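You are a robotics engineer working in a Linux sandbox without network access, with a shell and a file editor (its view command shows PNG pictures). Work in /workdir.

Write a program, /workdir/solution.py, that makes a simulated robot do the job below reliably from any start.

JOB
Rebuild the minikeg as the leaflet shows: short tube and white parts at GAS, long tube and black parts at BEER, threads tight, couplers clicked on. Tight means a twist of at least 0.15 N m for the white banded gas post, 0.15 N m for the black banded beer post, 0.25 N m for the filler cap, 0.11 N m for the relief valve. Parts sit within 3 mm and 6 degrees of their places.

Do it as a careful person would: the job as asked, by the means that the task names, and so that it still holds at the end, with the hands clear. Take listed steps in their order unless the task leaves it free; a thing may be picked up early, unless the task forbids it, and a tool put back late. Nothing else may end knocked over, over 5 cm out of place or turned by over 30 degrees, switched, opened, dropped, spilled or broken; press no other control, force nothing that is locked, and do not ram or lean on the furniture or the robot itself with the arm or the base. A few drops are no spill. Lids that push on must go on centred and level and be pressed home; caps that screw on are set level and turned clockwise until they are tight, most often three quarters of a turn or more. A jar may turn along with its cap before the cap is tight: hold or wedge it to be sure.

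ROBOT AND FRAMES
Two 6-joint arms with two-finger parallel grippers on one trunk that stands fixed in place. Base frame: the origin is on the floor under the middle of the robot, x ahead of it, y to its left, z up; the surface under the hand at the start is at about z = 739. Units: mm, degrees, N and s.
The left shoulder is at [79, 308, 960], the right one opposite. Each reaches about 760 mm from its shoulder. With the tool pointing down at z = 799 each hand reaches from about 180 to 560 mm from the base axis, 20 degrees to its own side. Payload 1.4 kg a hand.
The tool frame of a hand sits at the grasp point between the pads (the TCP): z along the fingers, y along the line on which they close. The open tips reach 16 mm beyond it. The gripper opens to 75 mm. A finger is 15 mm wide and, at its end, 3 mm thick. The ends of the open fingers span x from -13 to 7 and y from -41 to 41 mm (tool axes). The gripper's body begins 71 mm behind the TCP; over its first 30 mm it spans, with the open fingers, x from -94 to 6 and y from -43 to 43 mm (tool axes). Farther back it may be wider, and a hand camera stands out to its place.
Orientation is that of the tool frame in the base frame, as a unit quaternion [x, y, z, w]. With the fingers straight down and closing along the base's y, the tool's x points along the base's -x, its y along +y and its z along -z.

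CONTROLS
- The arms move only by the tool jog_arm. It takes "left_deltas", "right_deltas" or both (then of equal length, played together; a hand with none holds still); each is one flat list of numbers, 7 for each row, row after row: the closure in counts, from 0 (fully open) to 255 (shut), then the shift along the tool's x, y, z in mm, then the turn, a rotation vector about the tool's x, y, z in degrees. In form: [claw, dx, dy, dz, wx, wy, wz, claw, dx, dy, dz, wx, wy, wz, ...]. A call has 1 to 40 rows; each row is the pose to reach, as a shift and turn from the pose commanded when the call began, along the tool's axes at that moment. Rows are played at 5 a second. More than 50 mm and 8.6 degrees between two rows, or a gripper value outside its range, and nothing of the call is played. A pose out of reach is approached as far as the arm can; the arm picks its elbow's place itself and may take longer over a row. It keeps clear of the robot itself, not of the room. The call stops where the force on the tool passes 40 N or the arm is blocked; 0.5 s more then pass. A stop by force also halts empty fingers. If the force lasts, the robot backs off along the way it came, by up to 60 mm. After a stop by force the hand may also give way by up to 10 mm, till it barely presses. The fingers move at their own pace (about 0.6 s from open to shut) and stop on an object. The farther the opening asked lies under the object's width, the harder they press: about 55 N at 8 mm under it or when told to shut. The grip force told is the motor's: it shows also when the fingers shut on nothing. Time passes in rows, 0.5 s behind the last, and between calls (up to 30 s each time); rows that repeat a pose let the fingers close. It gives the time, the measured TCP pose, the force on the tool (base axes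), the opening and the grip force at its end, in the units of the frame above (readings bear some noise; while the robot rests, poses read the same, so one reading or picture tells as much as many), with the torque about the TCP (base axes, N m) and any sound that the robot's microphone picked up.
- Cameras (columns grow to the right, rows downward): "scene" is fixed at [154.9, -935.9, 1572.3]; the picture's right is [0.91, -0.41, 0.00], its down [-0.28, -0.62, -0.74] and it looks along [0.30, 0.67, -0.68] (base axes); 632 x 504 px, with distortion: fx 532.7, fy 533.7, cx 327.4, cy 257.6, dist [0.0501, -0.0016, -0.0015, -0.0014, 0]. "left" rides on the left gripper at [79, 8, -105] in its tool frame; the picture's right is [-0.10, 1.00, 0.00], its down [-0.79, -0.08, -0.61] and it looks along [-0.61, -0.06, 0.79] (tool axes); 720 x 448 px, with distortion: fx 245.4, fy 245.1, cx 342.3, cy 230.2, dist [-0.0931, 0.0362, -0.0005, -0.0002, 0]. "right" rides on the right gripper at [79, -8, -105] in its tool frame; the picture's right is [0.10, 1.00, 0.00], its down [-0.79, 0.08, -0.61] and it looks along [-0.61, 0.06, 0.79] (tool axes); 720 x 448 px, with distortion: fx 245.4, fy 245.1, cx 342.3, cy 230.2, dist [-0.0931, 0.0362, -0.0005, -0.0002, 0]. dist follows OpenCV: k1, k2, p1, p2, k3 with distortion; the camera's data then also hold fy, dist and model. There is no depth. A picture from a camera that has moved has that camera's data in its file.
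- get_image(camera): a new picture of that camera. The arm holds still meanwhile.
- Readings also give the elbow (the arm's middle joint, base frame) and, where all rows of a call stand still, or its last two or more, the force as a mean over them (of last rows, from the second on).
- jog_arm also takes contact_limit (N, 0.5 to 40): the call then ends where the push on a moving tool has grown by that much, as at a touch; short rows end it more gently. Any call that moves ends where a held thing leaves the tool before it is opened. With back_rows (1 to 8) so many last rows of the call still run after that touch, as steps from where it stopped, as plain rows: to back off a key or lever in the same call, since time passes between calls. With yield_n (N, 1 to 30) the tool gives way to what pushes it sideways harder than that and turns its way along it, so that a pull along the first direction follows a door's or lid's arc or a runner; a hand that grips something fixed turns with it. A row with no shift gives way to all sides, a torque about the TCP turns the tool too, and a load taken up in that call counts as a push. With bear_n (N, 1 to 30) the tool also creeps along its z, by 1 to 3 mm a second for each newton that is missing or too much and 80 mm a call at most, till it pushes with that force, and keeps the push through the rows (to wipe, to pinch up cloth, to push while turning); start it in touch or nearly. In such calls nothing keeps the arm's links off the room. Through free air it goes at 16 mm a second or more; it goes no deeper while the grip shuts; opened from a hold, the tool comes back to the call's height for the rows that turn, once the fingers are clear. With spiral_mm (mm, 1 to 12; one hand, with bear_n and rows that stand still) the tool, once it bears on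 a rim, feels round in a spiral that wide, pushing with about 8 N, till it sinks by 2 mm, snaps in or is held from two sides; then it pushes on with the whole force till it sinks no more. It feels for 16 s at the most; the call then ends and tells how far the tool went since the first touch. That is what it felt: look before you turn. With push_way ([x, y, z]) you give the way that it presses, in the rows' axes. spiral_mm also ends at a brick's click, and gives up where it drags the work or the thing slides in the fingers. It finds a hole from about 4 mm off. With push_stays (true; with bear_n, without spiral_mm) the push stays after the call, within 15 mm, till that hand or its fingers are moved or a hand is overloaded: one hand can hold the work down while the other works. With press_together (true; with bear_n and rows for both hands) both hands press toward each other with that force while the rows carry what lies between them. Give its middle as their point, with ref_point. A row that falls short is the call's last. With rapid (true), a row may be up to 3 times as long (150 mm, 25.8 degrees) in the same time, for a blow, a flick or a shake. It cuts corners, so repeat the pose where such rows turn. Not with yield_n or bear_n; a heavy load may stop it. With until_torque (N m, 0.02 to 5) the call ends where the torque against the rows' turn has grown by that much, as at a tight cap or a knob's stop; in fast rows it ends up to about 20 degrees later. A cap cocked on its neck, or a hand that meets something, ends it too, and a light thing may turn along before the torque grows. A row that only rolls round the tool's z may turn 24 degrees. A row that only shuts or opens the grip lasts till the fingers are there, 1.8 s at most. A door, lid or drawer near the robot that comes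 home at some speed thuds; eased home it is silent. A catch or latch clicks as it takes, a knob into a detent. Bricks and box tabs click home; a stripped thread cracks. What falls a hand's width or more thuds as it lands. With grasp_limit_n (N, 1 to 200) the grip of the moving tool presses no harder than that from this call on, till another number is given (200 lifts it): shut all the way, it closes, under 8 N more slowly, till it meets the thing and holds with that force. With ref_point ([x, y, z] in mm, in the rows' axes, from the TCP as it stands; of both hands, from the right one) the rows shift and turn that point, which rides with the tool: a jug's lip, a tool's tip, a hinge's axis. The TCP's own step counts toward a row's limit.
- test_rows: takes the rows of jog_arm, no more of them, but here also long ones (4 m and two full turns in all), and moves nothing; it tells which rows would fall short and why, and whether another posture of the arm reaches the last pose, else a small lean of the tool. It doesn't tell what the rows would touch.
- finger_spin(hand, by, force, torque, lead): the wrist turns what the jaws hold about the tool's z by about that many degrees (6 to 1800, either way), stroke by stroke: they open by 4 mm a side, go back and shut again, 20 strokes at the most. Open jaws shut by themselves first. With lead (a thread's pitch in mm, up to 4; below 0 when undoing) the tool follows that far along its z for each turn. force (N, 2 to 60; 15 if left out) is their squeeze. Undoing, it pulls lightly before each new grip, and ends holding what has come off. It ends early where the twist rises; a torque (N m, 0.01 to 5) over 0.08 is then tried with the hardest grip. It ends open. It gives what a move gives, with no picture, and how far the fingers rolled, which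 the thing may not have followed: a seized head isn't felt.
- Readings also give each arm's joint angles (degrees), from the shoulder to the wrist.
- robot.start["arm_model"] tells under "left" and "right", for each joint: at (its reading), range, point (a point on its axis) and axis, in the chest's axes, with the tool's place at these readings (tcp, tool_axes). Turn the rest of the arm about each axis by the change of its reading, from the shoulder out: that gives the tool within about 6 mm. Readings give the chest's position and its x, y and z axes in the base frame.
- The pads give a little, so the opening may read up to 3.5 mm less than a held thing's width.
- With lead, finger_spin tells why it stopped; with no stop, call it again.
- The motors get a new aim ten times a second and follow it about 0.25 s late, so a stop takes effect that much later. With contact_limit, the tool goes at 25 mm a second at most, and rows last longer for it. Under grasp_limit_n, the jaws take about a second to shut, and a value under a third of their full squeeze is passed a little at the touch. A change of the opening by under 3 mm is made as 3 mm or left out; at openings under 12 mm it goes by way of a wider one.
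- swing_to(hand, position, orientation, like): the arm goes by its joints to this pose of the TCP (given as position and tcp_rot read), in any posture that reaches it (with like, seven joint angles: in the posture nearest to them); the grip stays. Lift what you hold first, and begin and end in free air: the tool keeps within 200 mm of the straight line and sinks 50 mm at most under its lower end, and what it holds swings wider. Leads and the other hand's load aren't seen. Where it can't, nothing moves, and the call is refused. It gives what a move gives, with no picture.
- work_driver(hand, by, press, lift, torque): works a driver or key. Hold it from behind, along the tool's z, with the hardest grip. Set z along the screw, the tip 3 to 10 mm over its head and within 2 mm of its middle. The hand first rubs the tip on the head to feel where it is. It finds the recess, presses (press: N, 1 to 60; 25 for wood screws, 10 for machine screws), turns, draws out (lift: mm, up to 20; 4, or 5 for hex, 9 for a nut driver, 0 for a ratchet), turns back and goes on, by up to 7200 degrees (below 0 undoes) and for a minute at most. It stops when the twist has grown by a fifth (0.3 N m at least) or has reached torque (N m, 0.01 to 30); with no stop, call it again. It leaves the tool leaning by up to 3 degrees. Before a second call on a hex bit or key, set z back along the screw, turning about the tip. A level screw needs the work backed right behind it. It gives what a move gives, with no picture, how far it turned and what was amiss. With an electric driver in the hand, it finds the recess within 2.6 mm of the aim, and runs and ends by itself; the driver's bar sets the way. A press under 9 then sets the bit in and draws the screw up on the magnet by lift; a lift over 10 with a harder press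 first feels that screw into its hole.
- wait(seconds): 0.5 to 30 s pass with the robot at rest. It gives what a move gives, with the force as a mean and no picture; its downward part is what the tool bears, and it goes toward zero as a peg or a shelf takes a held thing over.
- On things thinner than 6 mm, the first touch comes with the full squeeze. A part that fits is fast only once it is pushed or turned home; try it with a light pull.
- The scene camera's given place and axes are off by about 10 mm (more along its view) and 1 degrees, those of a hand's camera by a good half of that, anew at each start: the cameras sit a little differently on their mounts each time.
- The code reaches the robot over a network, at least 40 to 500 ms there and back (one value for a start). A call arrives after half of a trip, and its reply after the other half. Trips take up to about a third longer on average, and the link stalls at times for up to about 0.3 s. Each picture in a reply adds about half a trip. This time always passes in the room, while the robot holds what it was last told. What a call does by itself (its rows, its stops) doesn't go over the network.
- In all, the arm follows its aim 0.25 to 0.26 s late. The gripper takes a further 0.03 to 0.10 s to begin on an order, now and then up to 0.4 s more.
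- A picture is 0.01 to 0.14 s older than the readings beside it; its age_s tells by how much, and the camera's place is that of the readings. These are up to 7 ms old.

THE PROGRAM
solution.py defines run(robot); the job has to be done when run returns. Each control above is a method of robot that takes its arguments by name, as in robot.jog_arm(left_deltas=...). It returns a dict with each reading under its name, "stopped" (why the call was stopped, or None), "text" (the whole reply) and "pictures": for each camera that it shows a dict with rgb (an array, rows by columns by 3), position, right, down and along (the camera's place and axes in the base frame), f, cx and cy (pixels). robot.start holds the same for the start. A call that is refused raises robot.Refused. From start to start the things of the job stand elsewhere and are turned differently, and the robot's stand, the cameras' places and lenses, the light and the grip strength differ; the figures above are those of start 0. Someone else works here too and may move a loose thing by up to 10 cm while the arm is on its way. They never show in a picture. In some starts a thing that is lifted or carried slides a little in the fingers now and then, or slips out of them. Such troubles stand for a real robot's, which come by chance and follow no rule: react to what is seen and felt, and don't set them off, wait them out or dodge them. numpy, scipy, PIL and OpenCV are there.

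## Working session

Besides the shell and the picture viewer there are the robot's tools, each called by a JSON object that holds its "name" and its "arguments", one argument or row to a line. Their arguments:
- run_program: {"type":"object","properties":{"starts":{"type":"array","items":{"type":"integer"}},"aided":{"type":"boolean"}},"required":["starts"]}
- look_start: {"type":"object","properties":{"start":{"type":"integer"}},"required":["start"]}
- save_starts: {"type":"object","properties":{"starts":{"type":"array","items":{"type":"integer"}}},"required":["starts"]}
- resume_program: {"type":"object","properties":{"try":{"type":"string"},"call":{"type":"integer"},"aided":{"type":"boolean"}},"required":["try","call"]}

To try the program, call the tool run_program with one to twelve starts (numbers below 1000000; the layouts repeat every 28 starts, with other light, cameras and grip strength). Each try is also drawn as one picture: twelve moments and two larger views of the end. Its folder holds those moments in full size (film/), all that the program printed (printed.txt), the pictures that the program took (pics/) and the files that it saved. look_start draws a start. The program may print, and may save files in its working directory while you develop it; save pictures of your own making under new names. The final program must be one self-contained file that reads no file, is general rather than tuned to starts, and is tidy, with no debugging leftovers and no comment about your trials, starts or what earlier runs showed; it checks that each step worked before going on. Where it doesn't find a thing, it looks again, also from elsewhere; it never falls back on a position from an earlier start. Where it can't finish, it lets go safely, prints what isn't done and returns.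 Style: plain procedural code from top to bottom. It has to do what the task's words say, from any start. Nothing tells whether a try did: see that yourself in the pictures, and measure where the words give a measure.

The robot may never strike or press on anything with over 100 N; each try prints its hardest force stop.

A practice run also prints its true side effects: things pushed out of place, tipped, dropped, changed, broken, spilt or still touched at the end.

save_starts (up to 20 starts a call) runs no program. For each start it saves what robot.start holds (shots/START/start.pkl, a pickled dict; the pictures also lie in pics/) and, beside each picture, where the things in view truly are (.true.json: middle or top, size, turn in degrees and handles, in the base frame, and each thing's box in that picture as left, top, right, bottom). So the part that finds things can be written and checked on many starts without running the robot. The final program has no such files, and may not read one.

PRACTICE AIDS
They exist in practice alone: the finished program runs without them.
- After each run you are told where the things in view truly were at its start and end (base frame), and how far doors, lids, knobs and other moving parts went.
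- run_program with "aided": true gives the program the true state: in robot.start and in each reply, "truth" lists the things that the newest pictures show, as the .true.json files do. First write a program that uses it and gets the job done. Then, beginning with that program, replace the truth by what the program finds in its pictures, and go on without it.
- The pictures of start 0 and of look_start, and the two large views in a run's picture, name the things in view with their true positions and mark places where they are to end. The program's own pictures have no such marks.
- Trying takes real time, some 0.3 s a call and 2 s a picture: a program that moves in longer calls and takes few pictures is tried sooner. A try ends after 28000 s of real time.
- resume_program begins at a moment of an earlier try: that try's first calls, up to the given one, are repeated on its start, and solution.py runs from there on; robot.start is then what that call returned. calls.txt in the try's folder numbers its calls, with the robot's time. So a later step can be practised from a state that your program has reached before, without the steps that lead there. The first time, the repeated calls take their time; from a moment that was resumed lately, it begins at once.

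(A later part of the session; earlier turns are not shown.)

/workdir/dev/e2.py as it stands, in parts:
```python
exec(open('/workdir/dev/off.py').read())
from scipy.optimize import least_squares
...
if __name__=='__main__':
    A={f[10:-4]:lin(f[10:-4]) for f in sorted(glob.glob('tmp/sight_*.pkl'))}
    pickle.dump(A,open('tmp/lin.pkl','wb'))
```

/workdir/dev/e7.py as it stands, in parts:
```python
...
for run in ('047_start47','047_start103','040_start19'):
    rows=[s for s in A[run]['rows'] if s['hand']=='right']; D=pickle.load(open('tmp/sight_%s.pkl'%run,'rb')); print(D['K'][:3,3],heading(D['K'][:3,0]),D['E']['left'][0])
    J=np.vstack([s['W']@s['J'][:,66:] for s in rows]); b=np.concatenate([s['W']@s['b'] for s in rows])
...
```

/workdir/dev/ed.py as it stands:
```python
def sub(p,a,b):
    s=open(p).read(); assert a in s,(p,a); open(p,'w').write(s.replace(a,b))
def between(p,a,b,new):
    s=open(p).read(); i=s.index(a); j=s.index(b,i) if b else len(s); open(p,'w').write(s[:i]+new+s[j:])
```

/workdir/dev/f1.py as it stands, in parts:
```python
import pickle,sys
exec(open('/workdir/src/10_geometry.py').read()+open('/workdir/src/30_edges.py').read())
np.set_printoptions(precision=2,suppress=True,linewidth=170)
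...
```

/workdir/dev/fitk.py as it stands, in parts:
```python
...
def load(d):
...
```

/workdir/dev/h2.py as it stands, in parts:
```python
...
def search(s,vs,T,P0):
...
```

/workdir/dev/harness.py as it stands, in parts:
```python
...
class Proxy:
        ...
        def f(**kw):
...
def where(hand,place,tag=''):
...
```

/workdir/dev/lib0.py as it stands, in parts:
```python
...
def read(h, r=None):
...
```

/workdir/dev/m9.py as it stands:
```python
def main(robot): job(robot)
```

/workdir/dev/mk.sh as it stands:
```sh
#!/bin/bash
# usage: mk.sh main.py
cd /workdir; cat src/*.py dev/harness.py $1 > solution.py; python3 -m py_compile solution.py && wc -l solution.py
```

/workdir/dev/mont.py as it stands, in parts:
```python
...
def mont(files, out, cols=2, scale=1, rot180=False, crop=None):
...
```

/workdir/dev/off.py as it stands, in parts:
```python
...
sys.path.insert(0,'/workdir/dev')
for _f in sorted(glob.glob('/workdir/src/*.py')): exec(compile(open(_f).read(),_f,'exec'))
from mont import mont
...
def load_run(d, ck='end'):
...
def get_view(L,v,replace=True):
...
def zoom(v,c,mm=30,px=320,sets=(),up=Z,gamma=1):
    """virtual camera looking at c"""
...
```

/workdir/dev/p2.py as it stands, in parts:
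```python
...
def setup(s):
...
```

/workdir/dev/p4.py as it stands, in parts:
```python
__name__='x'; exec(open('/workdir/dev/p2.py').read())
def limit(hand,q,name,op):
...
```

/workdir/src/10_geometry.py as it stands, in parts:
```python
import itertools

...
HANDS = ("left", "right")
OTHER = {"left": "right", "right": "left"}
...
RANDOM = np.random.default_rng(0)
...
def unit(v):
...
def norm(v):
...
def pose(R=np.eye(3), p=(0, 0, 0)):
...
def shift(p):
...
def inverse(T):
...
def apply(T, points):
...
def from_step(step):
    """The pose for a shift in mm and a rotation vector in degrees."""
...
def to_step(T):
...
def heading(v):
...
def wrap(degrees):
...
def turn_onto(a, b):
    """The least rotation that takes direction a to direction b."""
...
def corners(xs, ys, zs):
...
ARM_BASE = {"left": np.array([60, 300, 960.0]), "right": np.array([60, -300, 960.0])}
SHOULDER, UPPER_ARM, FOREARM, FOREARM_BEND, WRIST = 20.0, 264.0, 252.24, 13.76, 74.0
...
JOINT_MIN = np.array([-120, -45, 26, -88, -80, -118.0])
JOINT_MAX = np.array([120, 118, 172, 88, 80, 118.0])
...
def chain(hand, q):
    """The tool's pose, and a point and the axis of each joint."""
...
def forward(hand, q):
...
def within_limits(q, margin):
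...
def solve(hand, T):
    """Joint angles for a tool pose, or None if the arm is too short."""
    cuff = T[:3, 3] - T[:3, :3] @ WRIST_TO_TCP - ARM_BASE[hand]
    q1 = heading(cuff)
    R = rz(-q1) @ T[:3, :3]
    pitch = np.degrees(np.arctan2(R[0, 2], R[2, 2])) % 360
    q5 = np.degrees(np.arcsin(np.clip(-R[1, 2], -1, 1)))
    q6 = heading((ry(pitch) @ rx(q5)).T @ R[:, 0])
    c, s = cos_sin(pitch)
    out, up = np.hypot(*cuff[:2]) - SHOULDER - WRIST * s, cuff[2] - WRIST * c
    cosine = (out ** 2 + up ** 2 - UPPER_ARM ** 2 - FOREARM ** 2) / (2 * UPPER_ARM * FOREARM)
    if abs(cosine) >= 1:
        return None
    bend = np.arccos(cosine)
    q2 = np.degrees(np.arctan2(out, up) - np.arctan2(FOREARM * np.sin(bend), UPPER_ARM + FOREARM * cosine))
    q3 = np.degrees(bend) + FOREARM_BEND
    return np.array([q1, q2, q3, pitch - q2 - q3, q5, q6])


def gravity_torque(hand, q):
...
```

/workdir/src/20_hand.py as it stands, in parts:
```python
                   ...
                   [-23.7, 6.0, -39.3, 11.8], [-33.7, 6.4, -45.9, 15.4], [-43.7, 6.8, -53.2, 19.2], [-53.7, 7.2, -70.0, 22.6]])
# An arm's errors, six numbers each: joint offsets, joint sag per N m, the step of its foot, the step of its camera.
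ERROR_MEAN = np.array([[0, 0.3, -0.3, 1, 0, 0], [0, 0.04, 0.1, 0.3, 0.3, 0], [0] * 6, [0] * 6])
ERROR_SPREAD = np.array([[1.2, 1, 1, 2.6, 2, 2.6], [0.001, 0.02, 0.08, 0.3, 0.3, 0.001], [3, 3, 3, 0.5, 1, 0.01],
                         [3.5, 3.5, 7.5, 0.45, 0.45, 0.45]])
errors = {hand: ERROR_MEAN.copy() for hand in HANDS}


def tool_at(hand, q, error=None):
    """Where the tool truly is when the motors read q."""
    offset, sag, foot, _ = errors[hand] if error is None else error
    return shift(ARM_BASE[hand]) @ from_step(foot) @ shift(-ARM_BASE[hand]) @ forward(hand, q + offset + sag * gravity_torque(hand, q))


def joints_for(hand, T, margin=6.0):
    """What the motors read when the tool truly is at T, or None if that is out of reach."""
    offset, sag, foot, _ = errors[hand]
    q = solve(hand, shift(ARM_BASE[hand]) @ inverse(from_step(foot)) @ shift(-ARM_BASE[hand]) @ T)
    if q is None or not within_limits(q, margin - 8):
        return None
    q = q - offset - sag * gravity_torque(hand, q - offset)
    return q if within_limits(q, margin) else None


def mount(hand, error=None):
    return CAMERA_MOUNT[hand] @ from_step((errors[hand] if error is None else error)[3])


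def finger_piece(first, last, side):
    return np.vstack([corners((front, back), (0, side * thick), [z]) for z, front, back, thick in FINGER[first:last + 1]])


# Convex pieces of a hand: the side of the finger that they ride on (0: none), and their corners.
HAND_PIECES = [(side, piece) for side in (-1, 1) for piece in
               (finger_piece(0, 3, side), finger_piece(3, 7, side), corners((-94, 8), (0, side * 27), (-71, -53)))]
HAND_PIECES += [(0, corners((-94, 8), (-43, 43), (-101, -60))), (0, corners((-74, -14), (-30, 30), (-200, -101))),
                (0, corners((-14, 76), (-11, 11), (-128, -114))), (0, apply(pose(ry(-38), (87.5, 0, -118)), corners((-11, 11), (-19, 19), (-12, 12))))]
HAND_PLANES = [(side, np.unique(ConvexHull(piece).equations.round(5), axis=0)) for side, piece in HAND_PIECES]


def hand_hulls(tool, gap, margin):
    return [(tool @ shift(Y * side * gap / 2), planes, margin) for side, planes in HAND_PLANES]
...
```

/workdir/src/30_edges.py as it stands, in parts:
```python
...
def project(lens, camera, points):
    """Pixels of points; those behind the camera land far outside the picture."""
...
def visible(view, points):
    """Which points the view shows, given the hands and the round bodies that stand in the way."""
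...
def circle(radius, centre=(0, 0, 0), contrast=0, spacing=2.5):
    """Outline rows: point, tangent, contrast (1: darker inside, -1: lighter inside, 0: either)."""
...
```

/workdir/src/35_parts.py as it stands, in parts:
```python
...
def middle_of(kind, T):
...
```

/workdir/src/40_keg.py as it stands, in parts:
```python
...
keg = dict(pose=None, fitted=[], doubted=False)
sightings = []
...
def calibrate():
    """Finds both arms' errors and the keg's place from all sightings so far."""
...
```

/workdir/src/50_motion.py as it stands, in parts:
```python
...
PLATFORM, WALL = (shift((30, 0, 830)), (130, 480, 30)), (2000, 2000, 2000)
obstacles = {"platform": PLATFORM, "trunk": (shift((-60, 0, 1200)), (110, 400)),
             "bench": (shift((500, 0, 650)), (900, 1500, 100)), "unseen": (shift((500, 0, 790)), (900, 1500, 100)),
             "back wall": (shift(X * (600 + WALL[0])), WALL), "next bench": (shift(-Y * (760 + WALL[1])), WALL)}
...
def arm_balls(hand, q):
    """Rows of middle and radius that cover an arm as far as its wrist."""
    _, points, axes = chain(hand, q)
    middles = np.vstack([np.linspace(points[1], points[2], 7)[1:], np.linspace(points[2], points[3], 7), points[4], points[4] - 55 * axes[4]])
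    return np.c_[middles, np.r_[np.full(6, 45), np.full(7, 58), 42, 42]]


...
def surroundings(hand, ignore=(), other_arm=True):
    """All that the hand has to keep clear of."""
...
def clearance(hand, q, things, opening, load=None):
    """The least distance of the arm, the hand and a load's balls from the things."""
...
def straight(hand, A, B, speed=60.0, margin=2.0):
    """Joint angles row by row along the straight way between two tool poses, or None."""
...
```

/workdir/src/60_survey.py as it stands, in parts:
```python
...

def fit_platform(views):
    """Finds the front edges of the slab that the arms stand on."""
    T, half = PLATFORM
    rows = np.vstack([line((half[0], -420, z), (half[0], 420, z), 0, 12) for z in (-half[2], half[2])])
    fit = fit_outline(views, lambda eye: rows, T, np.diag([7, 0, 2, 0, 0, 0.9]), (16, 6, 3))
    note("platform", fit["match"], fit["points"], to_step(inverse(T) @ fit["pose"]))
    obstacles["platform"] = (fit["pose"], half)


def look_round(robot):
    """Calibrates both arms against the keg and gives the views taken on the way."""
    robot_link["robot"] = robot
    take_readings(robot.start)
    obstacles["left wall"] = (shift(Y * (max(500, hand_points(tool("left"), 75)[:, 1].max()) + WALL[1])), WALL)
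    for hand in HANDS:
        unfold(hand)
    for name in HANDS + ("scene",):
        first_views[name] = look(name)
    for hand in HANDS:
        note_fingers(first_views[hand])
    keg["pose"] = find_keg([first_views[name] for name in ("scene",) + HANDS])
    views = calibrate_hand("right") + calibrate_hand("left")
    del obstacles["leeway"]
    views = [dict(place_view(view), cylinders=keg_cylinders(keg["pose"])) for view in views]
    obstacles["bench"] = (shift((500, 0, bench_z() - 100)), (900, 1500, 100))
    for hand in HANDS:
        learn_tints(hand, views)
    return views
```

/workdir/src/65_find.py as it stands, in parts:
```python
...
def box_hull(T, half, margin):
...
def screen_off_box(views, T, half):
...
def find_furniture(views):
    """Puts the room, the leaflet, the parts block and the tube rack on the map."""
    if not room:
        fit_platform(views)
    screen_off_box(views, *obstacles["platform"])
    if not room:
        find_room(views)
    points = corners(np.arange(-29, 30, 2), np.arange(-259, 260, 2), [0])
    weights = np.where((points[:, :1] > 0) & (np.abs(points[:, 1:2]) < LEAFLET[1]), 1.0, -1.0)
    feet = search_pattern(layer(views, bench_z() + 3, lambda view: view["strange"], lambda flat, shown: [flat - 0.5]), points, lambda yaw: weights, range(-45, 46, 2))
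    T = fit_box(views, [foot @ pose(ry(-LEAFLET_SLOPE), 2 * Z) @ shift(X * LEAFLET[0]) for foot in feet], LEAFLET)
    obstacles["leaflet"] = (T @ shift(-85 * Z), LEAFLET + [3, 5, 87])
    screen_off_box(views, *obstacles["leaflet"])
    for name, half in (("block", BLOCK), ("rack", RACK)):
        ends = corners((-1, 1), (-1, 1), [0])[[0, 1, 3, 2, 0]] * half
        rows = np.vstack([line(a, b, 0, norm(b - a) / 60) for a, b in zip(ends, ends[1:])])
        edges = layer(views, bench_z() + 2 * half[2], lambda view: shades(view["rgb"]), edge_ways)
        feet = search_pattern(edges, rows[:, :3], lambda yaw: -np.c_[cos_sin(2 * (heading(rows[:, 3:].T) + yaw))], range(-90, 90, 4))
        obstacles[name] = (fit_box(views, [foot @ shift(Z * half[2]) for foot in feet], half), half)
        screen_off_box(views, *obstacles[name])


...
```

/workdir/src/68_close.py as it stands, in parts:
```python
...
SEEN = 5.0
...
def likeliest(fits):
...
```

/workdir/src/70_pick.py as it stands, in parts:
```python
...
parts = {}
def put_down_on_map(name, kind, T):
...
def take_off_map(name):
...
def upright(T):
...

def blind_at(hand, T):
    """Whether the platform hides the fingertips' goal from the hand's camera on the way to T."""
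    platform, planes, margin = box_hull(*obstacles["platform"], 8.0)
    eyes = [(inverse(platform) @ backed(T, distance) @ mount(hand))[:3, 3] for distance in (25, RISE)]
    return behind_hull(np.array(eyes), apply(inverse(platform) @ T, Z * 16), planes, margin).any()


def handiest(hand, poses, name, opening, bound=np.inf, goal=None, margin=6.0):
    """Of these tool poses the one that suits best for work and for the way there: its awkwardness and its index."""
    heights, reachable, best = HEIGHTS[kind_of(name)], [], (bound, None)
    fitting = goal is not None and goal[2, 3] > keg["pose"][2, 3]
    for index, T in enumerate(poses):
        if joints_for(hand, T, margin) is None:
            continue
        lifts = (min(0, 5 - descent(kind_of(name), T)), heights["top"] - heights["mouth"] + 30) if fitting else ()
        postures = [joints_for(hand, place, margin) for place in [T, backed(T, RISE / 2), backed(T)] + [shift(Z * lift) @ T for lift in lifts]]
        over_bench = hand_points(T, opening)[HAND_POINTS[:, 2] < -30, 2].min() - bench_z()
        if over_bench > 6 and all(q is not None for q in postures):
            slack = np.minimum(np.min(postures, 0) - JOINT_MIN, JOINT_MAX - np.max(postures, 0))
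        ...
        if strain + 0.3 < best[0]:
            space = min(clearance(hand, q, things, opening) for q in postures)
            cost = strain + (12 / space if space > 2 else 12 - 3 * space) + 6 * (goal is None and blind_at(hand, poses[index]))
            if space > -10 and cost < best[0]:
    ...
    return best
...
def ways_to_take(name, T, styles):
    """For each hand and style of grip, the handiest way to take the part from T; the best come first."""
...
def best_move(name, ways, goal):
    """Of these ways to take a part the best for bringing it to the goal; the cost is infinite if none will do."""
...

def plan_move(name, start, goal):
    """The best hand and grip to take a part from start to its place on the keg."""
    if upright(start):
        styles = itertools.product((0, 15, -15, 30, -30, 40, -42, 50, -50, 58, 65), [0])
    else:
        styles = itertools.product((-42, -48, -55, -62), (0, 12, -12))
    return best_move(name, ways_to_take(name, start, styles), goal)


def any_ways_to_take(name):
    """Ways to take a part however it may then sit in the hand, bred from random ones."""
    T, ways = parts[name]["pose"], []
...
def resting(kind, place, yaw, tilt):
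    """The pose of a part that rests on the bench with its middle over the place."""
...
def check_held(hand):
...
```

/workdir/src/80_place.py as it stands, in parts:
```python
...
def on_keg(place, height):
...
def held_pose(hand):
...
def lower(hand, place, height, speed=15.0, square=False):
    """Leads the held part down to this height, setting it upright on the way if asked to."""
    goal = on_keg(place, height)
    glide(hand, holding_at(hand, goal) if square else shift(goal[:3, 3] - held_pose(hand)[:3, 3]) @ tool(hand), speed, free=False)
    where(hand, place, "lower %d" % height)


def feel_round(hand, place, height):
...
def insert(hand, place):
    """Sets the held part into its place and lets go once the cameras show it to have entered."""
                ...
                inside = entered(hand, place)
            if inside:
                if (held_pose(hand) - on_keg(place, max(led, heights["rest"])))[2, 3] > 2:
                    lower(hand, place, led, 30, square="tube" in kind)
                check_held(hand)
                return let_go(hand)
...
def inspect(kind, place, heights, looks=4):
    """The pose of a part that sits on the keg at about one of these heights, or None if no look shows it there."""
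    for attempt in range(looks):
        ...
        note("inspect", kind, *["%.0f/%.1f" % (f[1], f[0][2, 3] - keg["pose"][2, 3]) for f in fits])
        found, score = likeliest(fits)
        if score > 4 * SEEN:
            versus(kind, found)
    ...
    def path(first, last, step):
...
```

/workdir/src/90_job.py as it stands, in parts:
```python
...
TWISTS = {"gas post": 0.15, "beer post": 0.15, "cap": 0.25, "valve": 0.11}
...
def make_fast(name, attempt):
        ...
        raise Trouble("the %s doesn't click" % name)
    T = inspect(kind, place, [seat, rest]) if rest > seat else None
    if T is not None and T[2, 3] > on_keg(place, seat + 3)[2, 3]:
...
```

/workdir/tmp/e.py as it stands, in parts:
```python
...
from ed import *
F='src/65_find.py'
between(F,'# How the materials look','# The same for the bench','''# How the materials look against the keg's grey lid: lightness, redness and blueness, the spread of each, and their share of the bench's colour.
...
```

```bash
cd /workdir && cp -r src tmp/src_bak5 && python3 - <<'EOF'
import sys; sys.path.insert(0,'dev')
from ed import *
between('src/20_hand.py',"# An arm's errors","def mount",'''# An arm's errors, six numbers each: joint offsets, joint sag per N m, the step of its foot, the step of its camera.
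ERROR_MEAN = np.array([[0, 0.3, -0.5, 0.5, 0, 0], [0, 0.04, 0.1, 0.3, 0.3, 0], [-1, 0, 1, 0, 0, 0], [0] * 6])
ERROR_SPREAD = np.array([[0.6, 0.7, 0.6, 3, 2, 2.6], [0.001, 0.02, 0.08, 0.3, 0.3, 0.001], [1.5, 1.5, 1.5, 0.3, 0.3, 0.01],
                         [3.5, 3.5, 7.5, 0.45, 0.45, 0.45]])
# The readings are trimmed to be about right in the usual posture, but by no more than so many degrees at any joint.
USUAL_POSTURE, MOST_TRIM = np.array([0, 20, 100, 60, 0, 0.0]), 8.6
errors = {hand: ERROR_MEAN.copy() for hand in HANDS}


def bent(hand, q, error):
    return q + error[0] + error[1] * gravity_torque(hand, q)


@functools.lru_cache(64)
def trim(hand, *numbers):
    """The step by which the readings of an arm with these errors are trimmed."""
    error = np.reshape(numbers, (4, 6))
    miss = (forward(hand, USUAL_POSTURE) - forward(hand, bent(hand, USUAL_POSTURE, error)))[:3, 3]
    return shift(ARM_BASE[hand] + miss) @ from_step(error[2]) @ shift(-ARM_BASE[hand])


def trimmed(hand, q, step):
    change = wrap(solve(hand, step @ forward(hand, q)) - q)
    return q + change * MOST_TRIM / max(MOST_TRIM, np.abs(change).max())


def true_joints(hand, q, error):
    return trimmed(hand, bent(hand, q, error), trim(hand, *error.flat))


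def tool_at(hand, q, error=None):
    """Where the tool truly is when the motors read q."""
    return forward(hand, true_joints(hand, q, errors[hand] if error is None else error))


def joints_for(hand, T, margin=6.0):
    """What the motors read when the tool truly is at T, or None if that is out of reach."""
    error, wanted = errors[hand], solve(hand, T)
    if wanted[2] < FOREARM_BEND + 4 or not within_limits(wanted - error[0], margin - 10):
        return None
    q = trimmed(hand, wanted, inverse(trim(hand, *error.flat)))
    q = 2 * q - bent(hand, q, error)
    for _ in range(8):
        miss = wanted - true_joints(hand, q, error) if within_limits(q, margin - 2) else 0
        q = q + miss
        if np.abs(miss).max() < 0.03:
            break
    return q if within_limits(q, margin) else None


''')
sub('src/10_geometry.py','import itertools','import functools\nimport itertools')
sub('src/10_geometry.py','''"""Joint angles for a tool pose, or None if the arm is too short."""''','''"""Joint angles for a tool pose; an arm that is too short is stretched straight."""''')
sub('src/10_geometry.py','''    cosine = (out ** 2 + up ** 2 - UPPER_ARM ** 2 - FOREARM ** 2) / (2 * UPPER_ARM * FOREARM)
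    if abs(cosine) >= 1:
        return None
''','''    cosine = np.clip((out ** 2 + up ** 2 - UPPER_ARM ** 2 - FOREARM ** 2) / (2 * UPPER_ARM * FOREARM), -1, 1)
''')
EOF
cat > dev/e10.py <<'EOF'
import sys,glob
SRC=sys.argv[1]; txt=open('/workdir/dev/off.py').read().replace('/workdir/src/',SRC+'/'); exec(txt)
runs=[f[10:-4] for f in sorted(glob.glob('tmp/sight_*.pkl'))]
def uniq(rows):
    o=[]
    for s in rows:
        if all(t['hand']!=s['hand'] or np.abs(t['q']-s['q']).max()>6 for t in o): o.append(s)
    return o
for setting in sys.argv[2:]:
    exec(setting); res=[]; chi=[]
    for run in runs:
        D=pickle.load(open('tmp/sight_%s.pkl'%run,'rb')); S=uniq(D['S']); keg['pose']=D['K']
        for h in HANDS: errors[h]=ERROR_MEAN.copy()
        first=[s for h in HANDS for s in [s for s in S if s['hand']==h and s['n']>4][:7]]
        sightings[:]=[{k:v for k,v in s.items() if k not in('J','at')} for s in D['F']+first]; calibrate(); calibrate()
        for s in S:
            if s['n']>D['nsurvey']:
                r=to_step(inverse(s['seen'])@inverse(tool_at(s['hand'],s['q'])@mount(s['hand']))@keg['pose'])
                if norm(s['seen'][:3,3])<280: res.append(norm(r[:3])); chi.append(norm(s['weight']@r))
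    print(setting,len(res),np.percentile(res,[50,90,97,100]),'chi',np.percentile(chi,[50,90,97,100]),'%.2f'%np.mean(np.square(chi)),flush=True)
EOF
(python3 dev/e10.py /workdir/tmp/src_bak5 pass & python3 dev/e10.py /workdir/src pass MOST_TRIM=8 MOST_TRIM=9.2 MOST_TRIM=7.4 MOST_TRIM=90; wait)
```

```text
pass 278 [ 1.03  1.95  2.75 11.26] chi [ 2.9   5.15  6.7  22.42] 15.36
pass 278 [1.   1.9  2.52 5.75] chi [ 2.9   4.97  5.88 11.37] 12.01
MOST_TRIM=8 278 [0.99 1.94 2.52 3.28] chi [2.9  4.99 5.93 8.84] 11.37
MOST_TRIM=9.2 278 [1.   1.93 2.52 7.14] chi [ 2.89  4.99  5.89 14.03] 12.02
MOST_TRIM=7.4 278 [0.98 1.94 2.52 3.26] chi [2.88 5.01 5.94 8.86] 11.33
MOST_TRIM=90 278 [ 1.02  1.93  2.57 10.81] chi [ 2.92  5.07  6.18 21.44] 14.86
```

```bash
cd /workdir && python3 - <<'EOF'
import sys; sys.path.insert(0,'dev')
from ed import *
sub('src/20_hand.py','0.0]), 8.6','0.0]), 7.8')
sub('src/50_motion.py','_, points, axes = chain(hand, q)\n    middles = np.vstack([np.linspace','_, points, axes = chain(hand, true_joints(hand, q, errors[hand]))\n    middles = np.vstack([np.linspace')
EOF
(python3 dev/e10.py /workdir/src pass "ERROR_SPREAD[2,3:5]=0.01" "ERROR_SPREAD[2,:3]=2.5" & python3 dev/e10.py /workdir/src "ERROR_SPREAD[1,3:5]=0.15" "ERROR_SPREAD[1,1:3]=0.01,0.04" "ERROR_SPREAD[0,:3]=1"; wait)
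python3 - <<'EOF'
exec(open('/workdir/dev/off.py').read())
import timeit
L=load_run('047_start103','survey'); sightings[:]=[{k:v for k,v in s.items() if k not in('J','at')} for s in sightings]
t=time.time(); calibrate(); print(time.time()-t); calibrate(); print(errors,keg['pose'][:3,3],heading(keg['pose'][:3,0]))
q=np.array([10,30,70,60,10,10.]); T=tool_at('right',q); th=surroundings('right')
for f in (lambda:forward('right',q),lambda:solve('right',T),lambda:gravity_torque('right',q),lambda:tool_at('right',q),lambda:joints_for('right',T),lambda:clearance('right',q,th,40)): print('%.0f us'%(timeit.timeit(f,number=300)/300*1e6))
bad=0;n=0;worst=[]
for _ in range(3000):
    q=RANDOM.uniform(JOINT_MIN+7,JOINT_MAX-7)
    if not 100<q[1:4].sum()<250 or forward('right',q)[2,3]<740: continue
    n+=1; p=joints_for('right',tool_at('right',q))
    if p is None or np.abs(p-q).max()>0.1: bad+=1; worst.append((q.round(),p if p is None else (p-q).round(1)))
print(n,bad,worst[:8])
EOF
```

```text
pass 278 [0.98 1.94 2.52 3.27] chi [2.89 4.98 5.94 8.85] 11.32
ERROR_SPREAD[1,3:5]=0.15 278 [0.99 1.87 2.49 3.23] chi [2.92 4.97 5.94 8.97] 11.39
ERROR_SPREAD[2,3:5]=0.01 278 [1.25 2.52 2.99 3.45] chi [3.56 6.3  7.06 9.26] 17.47
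ERROR_SPREAD[1,1:3]=0.01,0.04 278 [0.99 1.88 2.45 3.11] chi [2.91 4.96 5.9  8.97] 11.35
ERROR_SPREAD[2,:3]=2.5 278 [1.27 2.56 3.03 3.62] chi [3.61 6.37 7.14 9.18] 17.72
ERROR_SPREAD[0,:3]=1 278 [1.01 1.94 2.41 3.12] chi [2.91 4.98 5.93 9.02] 11.42
0.3545413017272949
{'left': array([[  0.19,  -0.27,  -1.01,  -1.28,   1.55,  -1.21],
       [  0.  ,   0.04,   0.11,   0.29,   0.37,   0.  ],
       [ -2.55,   2.67,  -0.84,   0.16,  -0.27,   0.  ],
       [  4.15,   0.36, -11.61,  -0.2 ,   0.32,   0.32]]), 'right': array([[ 0.6 ,  0.18, -0.35,  6.6 , -0.32,  3.06],
       [ 0.  ,  0.05,  0.14,  0.24,  0.31,  0.  ],
       [-3.35,  0.33,  0.96,  0.45, -0.05,  0.  ],
       [-1.74,  5.61, -5.11,  0.12,  0.58, -0.23]])} [387.81  49.39 875.95] 19.78840050473594
32 us
31 us
47 us
152 us
422 us
905 us
1072 1 [(array([-25., -33.,  56.,  77., -21.,  35.]), array([15.3, -0.2,  2.7, -3.8, 14.7,  4.7]))]
```

```bash
cd /workdir && cat > dev/in1.py <<'EOF'
import glob,re,numpy as np
rows={}
for f in sorted(glob.glob('/workdir/runs/0[3-9][0-9]_*/notes.txt')):
    if int(f.split('/')[-2][:3])<37: continue
    for l in open(f):
        m=re.search(r'inspect ([a-z ]*) (-?\d+)/(\S+) (-?\d+)/(\S+)',l)
        if m and 'tube' not in l:
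            a,h,b,g=map(float,m.groups()[1:]); rows.setdefault(m.group(1),[]).append((a,h,b,g,f.split('/')[-2][1:].replace('_start','.')))
for k,v in rows.items():
    print(k,len(v),'low',sorted(int(max(x[0],x[2])) for x in v)[:8],'rivals',[x for x in v if abs(x[1]-x[3])>3 and x[2]>0.7*x[0] and x[2]>10])
EOF
python3 dev/in1.py; python3 dev/e10.py /workdir/src "ERROR_SPREAD[2,3:5]=0.6;ERROR_SPREAD[1,1:5]=0.01,0.04,.2,.2;ERROR_SPREAD[0,:3]=.7"
```

```text
poppet 54 low [58, 60, 67, 67, 68, 69, 71, 71] rivals []
gas post 51 low [45, 47, 48, 48, 54, 54, 55, 55] rivals [(-50.0, 1.4, 92.0, 12.2, '37.13')]
beer post 49 low [41, 49, 49, 49, 50, 50, 51, 53] rivals [(-14.0, 2.5, 93.0, 12.6, '37.11')]
ring 24 low [126, 204, 210, 213, 220, 231, 242, 249] rivals []
cap 49 low [0, 41, 48, 49, 51, 54, 55, 57] rivals []
valve 47 low [118, 128, 129, 142, 148, 149, 151, 154] rivals []
gas coupler 50 low [20, 22, 24, 26, 29, 29, 34, 38] rivals [(18.0, 27.7, 20.0, 31.8, '37.14'), (23.0, 27.6, 26.0, 30.7, '38.15'), (37.0, 27.3, 38.0, 31.2, '38.18'), (28.0, 28.0, 29.0, 39.8, '47.24')]
beer coupler 48 low [40, 40, 42, 44, 46, 49, 51, 51] rivals []
ERROR_SPREAD[2,3:5]=0.6;ERROR_SPREAD[1,1:5]=0.01,0.04,.2,.2;ERROR_SPREAD[0,:3]=.7 278 [1.03 1.96 2.42 3.26] chi [2.89 4.92 6.16 8.86] 11.47
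```

```bash
cd /workdir && python3 - <<'EOF'
import sys; sys.path.insert(0,'dev')
from ed import *
sub('src/20_hand.py','[[0.6, 0.7, 0.6, 3, 2, 2.6], [0.001, 0.02, 0.08, 0.3, 0.3, 0.001], [1.5, 1.5, 1.5, 0.3, 0.3, 0.01],','[[0.7, 0.7, 0.7, 3, 2, 2.6], [0.001, 0.015, 0.05, 0.2, 0.2, 0.001], [1.5, 1.5, 1.5, 0.35, 0.35, 0.01],')
sub('src/70_pick.py','(-42, -48, -55, -62), (0, 12, -12)','(-42, -48, -55, -62, 58, 64, 70), (0, 12, -12)')
between('src/60_survey.py','def fit_platform','def look_round','')
sub('src/65_find.py','''    if not room:
        fit_platform(views)
    screen_off_box(views, *obstacles["platform"])''','''    screen_off_box(views, *PLATFORM)''')
sub('src/70_pick.py','box_hull(*obstacles["platform"], 8.0)','box_hull(*PLATFORM, 8.0)')
sub('src/80_place.py','''        found, score = likeliest(fits)
        if score > 4 * SEEN:''','''        found, score = likeliest(fits[:1] + [(T, score - 2 * SEEN) for T, score in fits[1:]])
        if score > 4 * SEEN:''')
sub('src/80_place.py','at about one of these heights, or None','at about one of these heights, most likely the first, or None')
sub('src/90_job.py','if rest > seat else None','if kind in TWISTS else None')
EOF
python3 dev/p2.py "[66,103,47,122]"
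```

```text
66 11s l50/7 l40/6 l40/7 l30/6 l70/7 l-48/7 r30/10 r30/6 Dl90[3]r-42/7 r70/10 r-62/7
103 12s l15/5 l40/6 l0/4 l15/5 l-55/8 Dl117[29]r-48/6 r30/9 r30/6 Dr119[24]r64/7 r-62/7 r64/6
47 11s l15/4 l30/6 l0/4 l15/4 l-48/8 Dl103[14]l64/6 r0/8 r0/4 Dr118[20]l-48/8 r-62/6 r64/6
122 10s l50/7 l40/6 l40/7 l30/6 l70/7 l-48/7 r30/10 r30/6 Dl92[3]r-42/7 r70/10 r-62/7
```

```bash
cd /workdir && python3 - <<'EOF'
import sys; sys.path.insert(0,'dev')
from ed import *
sub('src/70_pick.py','''def blind_at(hand, T):
    """Whether the platform hides the fingertips' goal from the hand's camera on the way to T."""
''','''def blind_at(hand, T, fitting):
    """Whether the hand's camera is too low to see the lid, or the platform hides the fingertips' goal from it on the way to T."""
    if fitting:
        return (T @ mount(hand) - keg["pose"])[2, 3] < 25
''')
sub('src/70_pick.py','6 * (goal is None and blind_at(hand, poses[index]))','6 * blind_at(hand, poses[index], fitting)')
sub('src/80_place.py','''    """Leads the held part down to this height, setting it upright on the way if asked to."""''','''    """Leads the held part down to this height, setting it upright on the way if asked to; gives the miss."""''')
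sub('src/80_place.py','''    where(hand, place, "lower %d" % height)
''','''    where(hand, place, "lower %d" % height)
    return norm((held_pose(hand) - goal)[:3, 3])
''')
sub('src/80_place.py','''            if inside:
                if (held_pose(hand) - on_keg(place, max(led, heights["rest"])))[2, 3] > 2:
                    lower(hand, place, led, 30, square="tube" in kind)
                check_held(hand)''','''            if inside and (held_pose(hand) - on_keg(place, max(led, heights["rest"])))[2, 3] > 2:
                inside = lower(hand, place, led, 30, square="tube" in kind) < 14
            if inside:
                check_held(hand)''')
EOF
(python3 dev/p2.py "list(range(112,126))+[66,103]" > tmp/p2a.txt & python3 dev/p2.py "list(range(126,140))+[47,75]" > tmp/p2b.txt; wait; cat tmp/p2a.txt tmp/p2b.txt)
```

```text
112 8s l-48/6 l30/5 r15/5 l30/6 l-62/9 Dl87[33]l-42/6 r0/8 r0/4 r-42/8 r-55/9 r64/7
113 64s l40/6 l40/6 Dr-16[-1]r-48/6 r30/6 r-42/7 Dl-93[25]l-48/6 r0/8 r0/4 l-42/8 r-48/6 r70/9
114 14s r40/7 l58/7 r0/4 r50/7 Dl-98[10]r-42/7 Dl-49[20]r-42/6 r30/9 r30/5 l64/8 r70/9 r70/9
115 13s l30/6 l30/5 l30/6 l15/4 Dl24[28]l-55/6 r-55/8 r0/7 r0/3 Dl-109[22]l-42/8 r-55/7 r-48/6
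116 36s l30/5 l15/5 l15/6 l30/6 Dl-105[17]r-48/6 Dl64[3]l-48/7 l0/8 r15/4 Dr-87[17]r-42/7 r70/9 r-48/10
117 14s l30/6 l30/5 l30/6 l15/5 Dl99[22]l-48/7 l-62/9 r0/7 r30/6 Dl19[60]l64/8 r70/9 Dr109[60]r64/6
118 19s l30/6 l30/6 r0/5 l15/5 Dl119[29]l-48/7 Dl95[49]l-55/6 r0/7 r0/4 l64/7 Dr109[33]r70/7 Dr89[60]r-48/6
119 42s l30/6 l30/5 Dl-40[1]l-48/7 r0/4 l-42/8 r-55/10 r0/8 r0/3 Dl78[12]l64/7 Dr-87[13]r64/7 r-62/9
120 21s l15/5 l40/6 l15/5 l30/6 Dr70[12]r-48/7 l-62/9 r0/8 r0/4 l-48/8 Dr127[13]r70/9 r70/7
121 9s l50/7 l30/6 l30/6 l30/6 r-62/11 r-48/8 r0/7 r15/5 Dl-100[32]l-42/7 l-48/11 r-48/6
122 29s l50/7 l40/6 l40/7 l30/6 Dl98[46]l64/12 l-48/7 r30/10 r30/6 Dr-41[4]r-42/7 r70/10 r-62/7
123 10s r50/8 l65/8 r30/6 r50/8 l-42/9 r-48/6 r0/8 r0/4 Dl125[9]r-42/6 Dr-93[28]r-55/7 r-55/7
124 12s l30/6 l58/7 l30/5 l0/5 Dl122[8]r-48/6 r-42/8 r0/7 r0/4 Dl79[55]l64/7 r70/9 r64/6
125 5s l65/12 l58/7 r15/4 l-48/6 r-55/7 r15/9 r40/7 r64/7 Dr134[60]r70/6 r-48/6
66 22s l50/7 l40/6 l40/7 l30/6 Dl90[37]l64/12 l-48/7 r30/10 r30/6 Dl-49[4]r64/7 r70/10 r-62/7
103 15s l15/5 l40/6 l0/4 l15/5 l-55/8 Dl107[23]l-55/7 r30/9 r30/6 Dr120[26]l-42/7 r-62/7 r64/6
126 7s r40/6 l30/5 l30/6 l15/5 r-48/8 l-55/7 r15/9 l30/6 Dr120[15]r64/7 r-48/6 r-48/6
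127 14s l30/6 l50/7 r30/5 r15/5 r-48/6 Dl99[32]r-48/6 r15/9 r15/5 Dl-89[5]l64/7 r-55/6 r70/8
128 6s l40/6 l65/7 l50/8 r30/6 r-48/6 r-48/6 r0/8 r0/4 r-42/7 r-55/7 r-48/6
129 10s l50/8 l40/6 l0/4 r15/5 l-55/7 r-62/9 l30/9 r30/6 Dr-74[15]l-42/7 Dr95[50]l-48/6 r-48/7
130 16s r15/5 l58/7 l40/7 r0/4 r-48/6 Dl92[35]r-48/6 r0/8 r0/3 l64/10 r-48/6 r-48/6
131 13s l15/4 l40/6 l0/4 l15/4 l-55/8 Dl106[36]r-42/6 r15/9 r30/6 Dr125[20]l-42/7 r-62/7 r64/6
132 9s l30/6 l40/6 l15/5 l30/6 l-62/9 r-48/7 r0/8 r0/4 l-55/10 r-48/6 Dr-102[16]r-48/6
133 13s l30/6 l50/7 l30/8 r30/6 l-48/7 Dr90[19]r-55/7 l30/10 r30/6 r-42/7 Dr105[48]r70/7 r70/7
134 4s l15/5 l30/5 l15/5 l-48/8 r-42/8 r30/9 r15/4 l-55/9 r-48/7 r-48/6
135 18s r30/6 l65/8 r0/4 r30/5 Dr129[13]Dl-95[60]r-42/6 r-55/9 r0/8 r15/5 Dr113[25]r64/8 Dr91[9]r70/7 r-48/6
136 9s l15/5 l30/6 l15/5 l15/5 l-55/7 Dl121[57]l-55/8 r0/8 r15/5 l64/8 l-62/10 Dr118[60]r64/6
137 14s r30/6 l50/7 r0/4 l40/6 r-48/7 r-42/6 r0/7 r0/3 Dl-105[18]l64/7 Dr89[60]r70/7 r-48/6
138 10s l30/6 l50/7 l15/5 l30/7 l-55/8 Dr104[32]r-62/7 r40/11 r15/6 l64/8 r-55/6 Dr110[60]r-62/7
139 9s l15/5 l40/6 l15/5 l30/6 r-48/7 Dl123[24]l-55/7 l30/10 r30/5 r64/8 Dr105[39]r64/6 r-48/6
47 12s l15/4 l30/6 l0/4 l15/4 l-48/8 Dl101[18]r-48/8 r0/8 r0/4 Dr121[29]r64/7 r-62/6 r64/6
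75 11s l15/5 l30/6 l15/5 r-55/8 Dl93[27]l-48/6 r0/7 r-15/5 Dr84[45]l-42/7 r-48/8 r-48/6
```

```bash
cd /workdir && python3 - <<'EOF'
import sys; sys.path.insert(0,'dev')
from ed import *
sub('src/70_pick.py','''def blind_at(hand, T, fitting):
    """Whether the hand's camera is too low to see the lid, or the platform hides the fingertips' goal from it on the way to T."""
    if fitting:
        return (T @ mount(hand) - keg["pose"])[2, 3] < 25
''','''def blind_at(hand, T):
    """Whether the platform hides the fingertips' goal from the hand's camera on the way to T."""
''')
sub('src/70_pick.py','6 * blind_at(hand, poses[index], fitting)','6 * (goal is None and blind_at(hand, poses[index]))')
between('src/70_pick.py','def plan_move','def any_ways','''def plan_move(name, start, goal):
    """The best hand and grip to take a part from start to its place on the keg; a grip that brings the camera down to the lid comes last."""
    if upright(start):
        ways = ways_to_take(name, start, zip((0, 15, -15, 30, -30, 40, -42, 50, -50, 58, 65)))
    else:
        ways = ways_to_take(name, start, itertools.product((-42, -48, -55, -62), (0, 12, -12)))
        ways += [dict(way, cost=way["cost"] + 7) for way in ways_to_take(name, start, zip((58, 64, 70)))]
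    return best_move(name, ways, goal)


''')
EOF
python3 dev/p2.py "[66,118,120]"; cat dev/q12.py; dev/mk.sh dev/m9.py
```

```text
66 65s l50/7 l40/6 l40/7 l30/6 Dl87[32]Dl79[60]Dl97[60]l97.28570506905078/13 l-48/7 r30/10 r30/6 Dl85[4]r-42/7 Dr117[60]Dr84[60]Dr80[60]r79.64348160239304/13 r-62/7
118 14s l30/6 l30/6 r0/5 l15/5 Dl20[46]l-48/6 Dl97[53]l-55/7 r0/7 r0/4 Dl62[31]l-48/7 Dr109[48]l-48/7 Dr93[60]r-48/6
120 14s l15/5 l40/6 l15/5 l30/6 Dl79[9]l-48/6 l-62/9 r0/8 r0/4 l-48/8 Dr130[23]l-62/7 Dr80[41]r-55/6
exec(open('/workdir/dev/off.py').read())
L=load_run('037_start10','gas post'); keg['doubted']=False
name='beer post'; take_off_map('cap')
for x,y,yaw in eval(sys.argv[1]):
    put_down_on_map(name,name,resting(name,(x,y),yaw,90)); t=time.time(); w=any_ways_to_take(name)
    print(x,y,yaw,'%.0fs'%(time.time()-t),[(round(v['cost']),v['hand'],v['style'].round()) for v in w[:1]],flush=True)
2427 solution.py
```

```bash
cd /workdir && cat > dev/q13.py <<'EOF'
__name__='x'; exec(open('/workdir/dev/p2.py').read())
setup(int(sys.argv[1])); name='beer post'; print(parts.keys(),keg['pose'][:3,3])
if name not in parts: put_down_on_map(name,name,resting(name,(153,-130),115,90))
print(middle_of(name,parts[name]['pose']))
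take_off_map('cap'); take_off_map('ring')
def report(tag):
    t=time.time(); w=any_ways_to_take(name)
    for v in w[:1]:
        h=v['hand']; q=joints_for(h,v['tool']); th=dict({k:[v] for k,v in obstacles.items() if k not in (name,'bench')},keg=surroundings(h,tuple(obstacles),False)[1:])
        print(tag,round(v['cost']),h,v['style'].round(),q.round(),sorted((round(float(clearance(h,q,x,v['opening']))),k) for k,x in th.items())[:3])
    if not w: print(tag,'none')
report('full')
ab=arm_balls
def arm_balls(h,q): return ab(h,q)[:-1]
report('no J5')
def arm_balls(h,q): return ab(h,q)[:-4]
report('no wrist')
PLATFORM_GUARD=3
report('guard 3')
EOF
python3 dev/q13.py 38; ls runs/037_start10/pics | head -30 | tr '\n' ' '
```

```text
dict_keys(['short tube', 'poppet', 'long tube', 'poppet2', 'ring', 'gas post', 'gas coupler', 'beer post', 'beer coupler', 'cap', 'valve']) [ 414. -147.  866.]
[ 153. -130.  750.]
full none
no J5 20 right [  9. -23.   2.   4.  -2.   0.] [ 38.  40. 124.  42. -18.  32.] [(4, 'beer coupler'), (4, 'gas coupler'), (4, 'gas post')]
no wrist 19 right [-19. -24.   4.   5.  -6.   0.] [ 37.  42. 123.  43. -19.  32.] [(6, 'beer coupler'), (6, 'gas coupler'), (6, 'gas post')]
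guard 3 17 right [  4. -24.   4.  -0.   6.   0.] [ 38.  41. 124.  43. -20.  32.] [(8, 'beer coupler'), (8, 'gas coupler'), (8, 'gas post')]
000_left.json 000_left.png 000_right.json 000_right.png 000_scene.json 000_scene.png 001_left.json 001_left.png 002_right.json 002_right.png 003_scene.json 003_scene.png 007_right.json 007_right.png 009_right.json 009_right.png 012_right.json 012_right.png 014_right.json 014_right.png 017_right.json 017_right.png 019_right.json 019_right.png 022_right.json 022_right.png 026_left.json 026_left.png 028_left.json 028_left.png 
```

```bash
cd /workdir && cat > dev/w1.py <<'EOF'
exec(open('/workdir/dev/off.py').read())
C=[]
for run in ('047_start24','047_start66','047_start23'):
    L=load_run(run,'survey'); sightings[:]=[{k:v for k,v in s.items() if k not in('J','at')} for s in sightings]; calibrate(); calibrate()
    for v in L['views']:
        if v['name']=='scene': continue
        h=v['name']; o=OTHER[h]; cam=tool_at(h,v['q'][h])@mount(h); T,P,A=chain(o,true_joints(o,v['q'][o],errors[o]))
        c=P[4]-30*A[4]; uv=project(v['lens'],cam,c+corners(*[(-50,50)]*3))
        if uv.min()>0 and uv[:,0].max()<720 and uv[:,1].max()<448:
            w=get_view(L,v); w['hulls']=w['hulls'][:8] if h=='left' else w['hulls'][-8:]
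            if visible(w,c+corners(*[(-30,30)]*3)).all(): C.append((abs(unit(c-cam[:3,3])@A[3]),w,c,P,A))
C.sort(key=lambda c:-c[0]); ims=[]
for s,w,c,P,A in C[:3]+C[len(C)//2:][:1]+C[-2:]:
    zl=unit(P[4]-P[3]); F=pose(np.c_[A[4],A[3],zl],P[4])
    grid=apply(F,corners(range(-100,41,20),[0],range(-100,41,20)))
    e=unit(c-w['camera'][:3,3]); ball=circle(42)[:,:3]@turn_onto(Z,e).T+P[4]-55*A[4]
    ims.append(zoom(w,c,120,500,[grid,ball,[P[4],P[3]]],up=-zl,gamma=.55)); print(s,norm(c-w['camera'][:3,3]))
mont(ims,'tmp/a.png',3)
EOF
python3 dev/w1.py
```

```text
Traceback (most recent call last):
  File "/workdir/dev/w1.py", line 18, in <module>
    mont(ims,'tmp/a.png',3)
    ~~~~^^^^^^^^^^^^^^^^^^^
  File "/workdir/dev/mont.py", line 11, in mont
    H=max(i.shape[0] for i in ims);W=max(i.shape[1] for i in ims)
ValueError: max() iterable argument is empty
```

View /workdir/tmp/a.png

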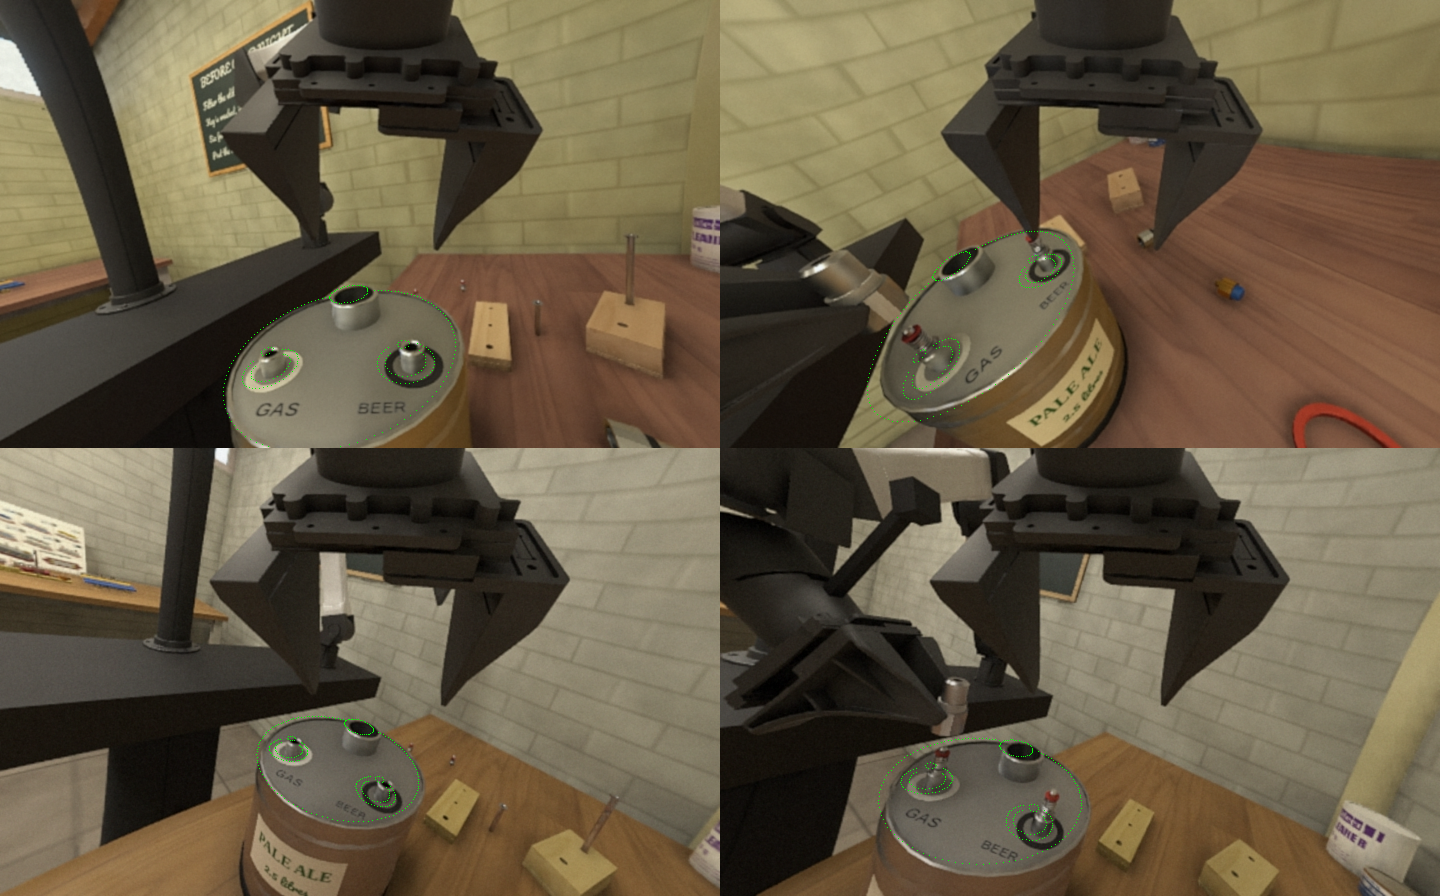

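```bash
cd /workdir && sed -i 's/(-50,50)/(-30,30)/; s/if visible(w,c+corners(\*\[(-30,30)\]\*3)).all()/if visible(w,P[4]-55*A[4]+corners(*[(-25,25)]*3)).mean()>.7/' dev/w1.py && python3 dev/w1.py
```

```text
0.9578620411811732 319.7946934362764
0.9576424643768633 322.8479104874531
0.9549450885498806 324.2631113171028
0.9524109791974116 323.9577773363473
0.9076454650181056 334.47600643388944
0.8599648499421652 692.2771717371585
```

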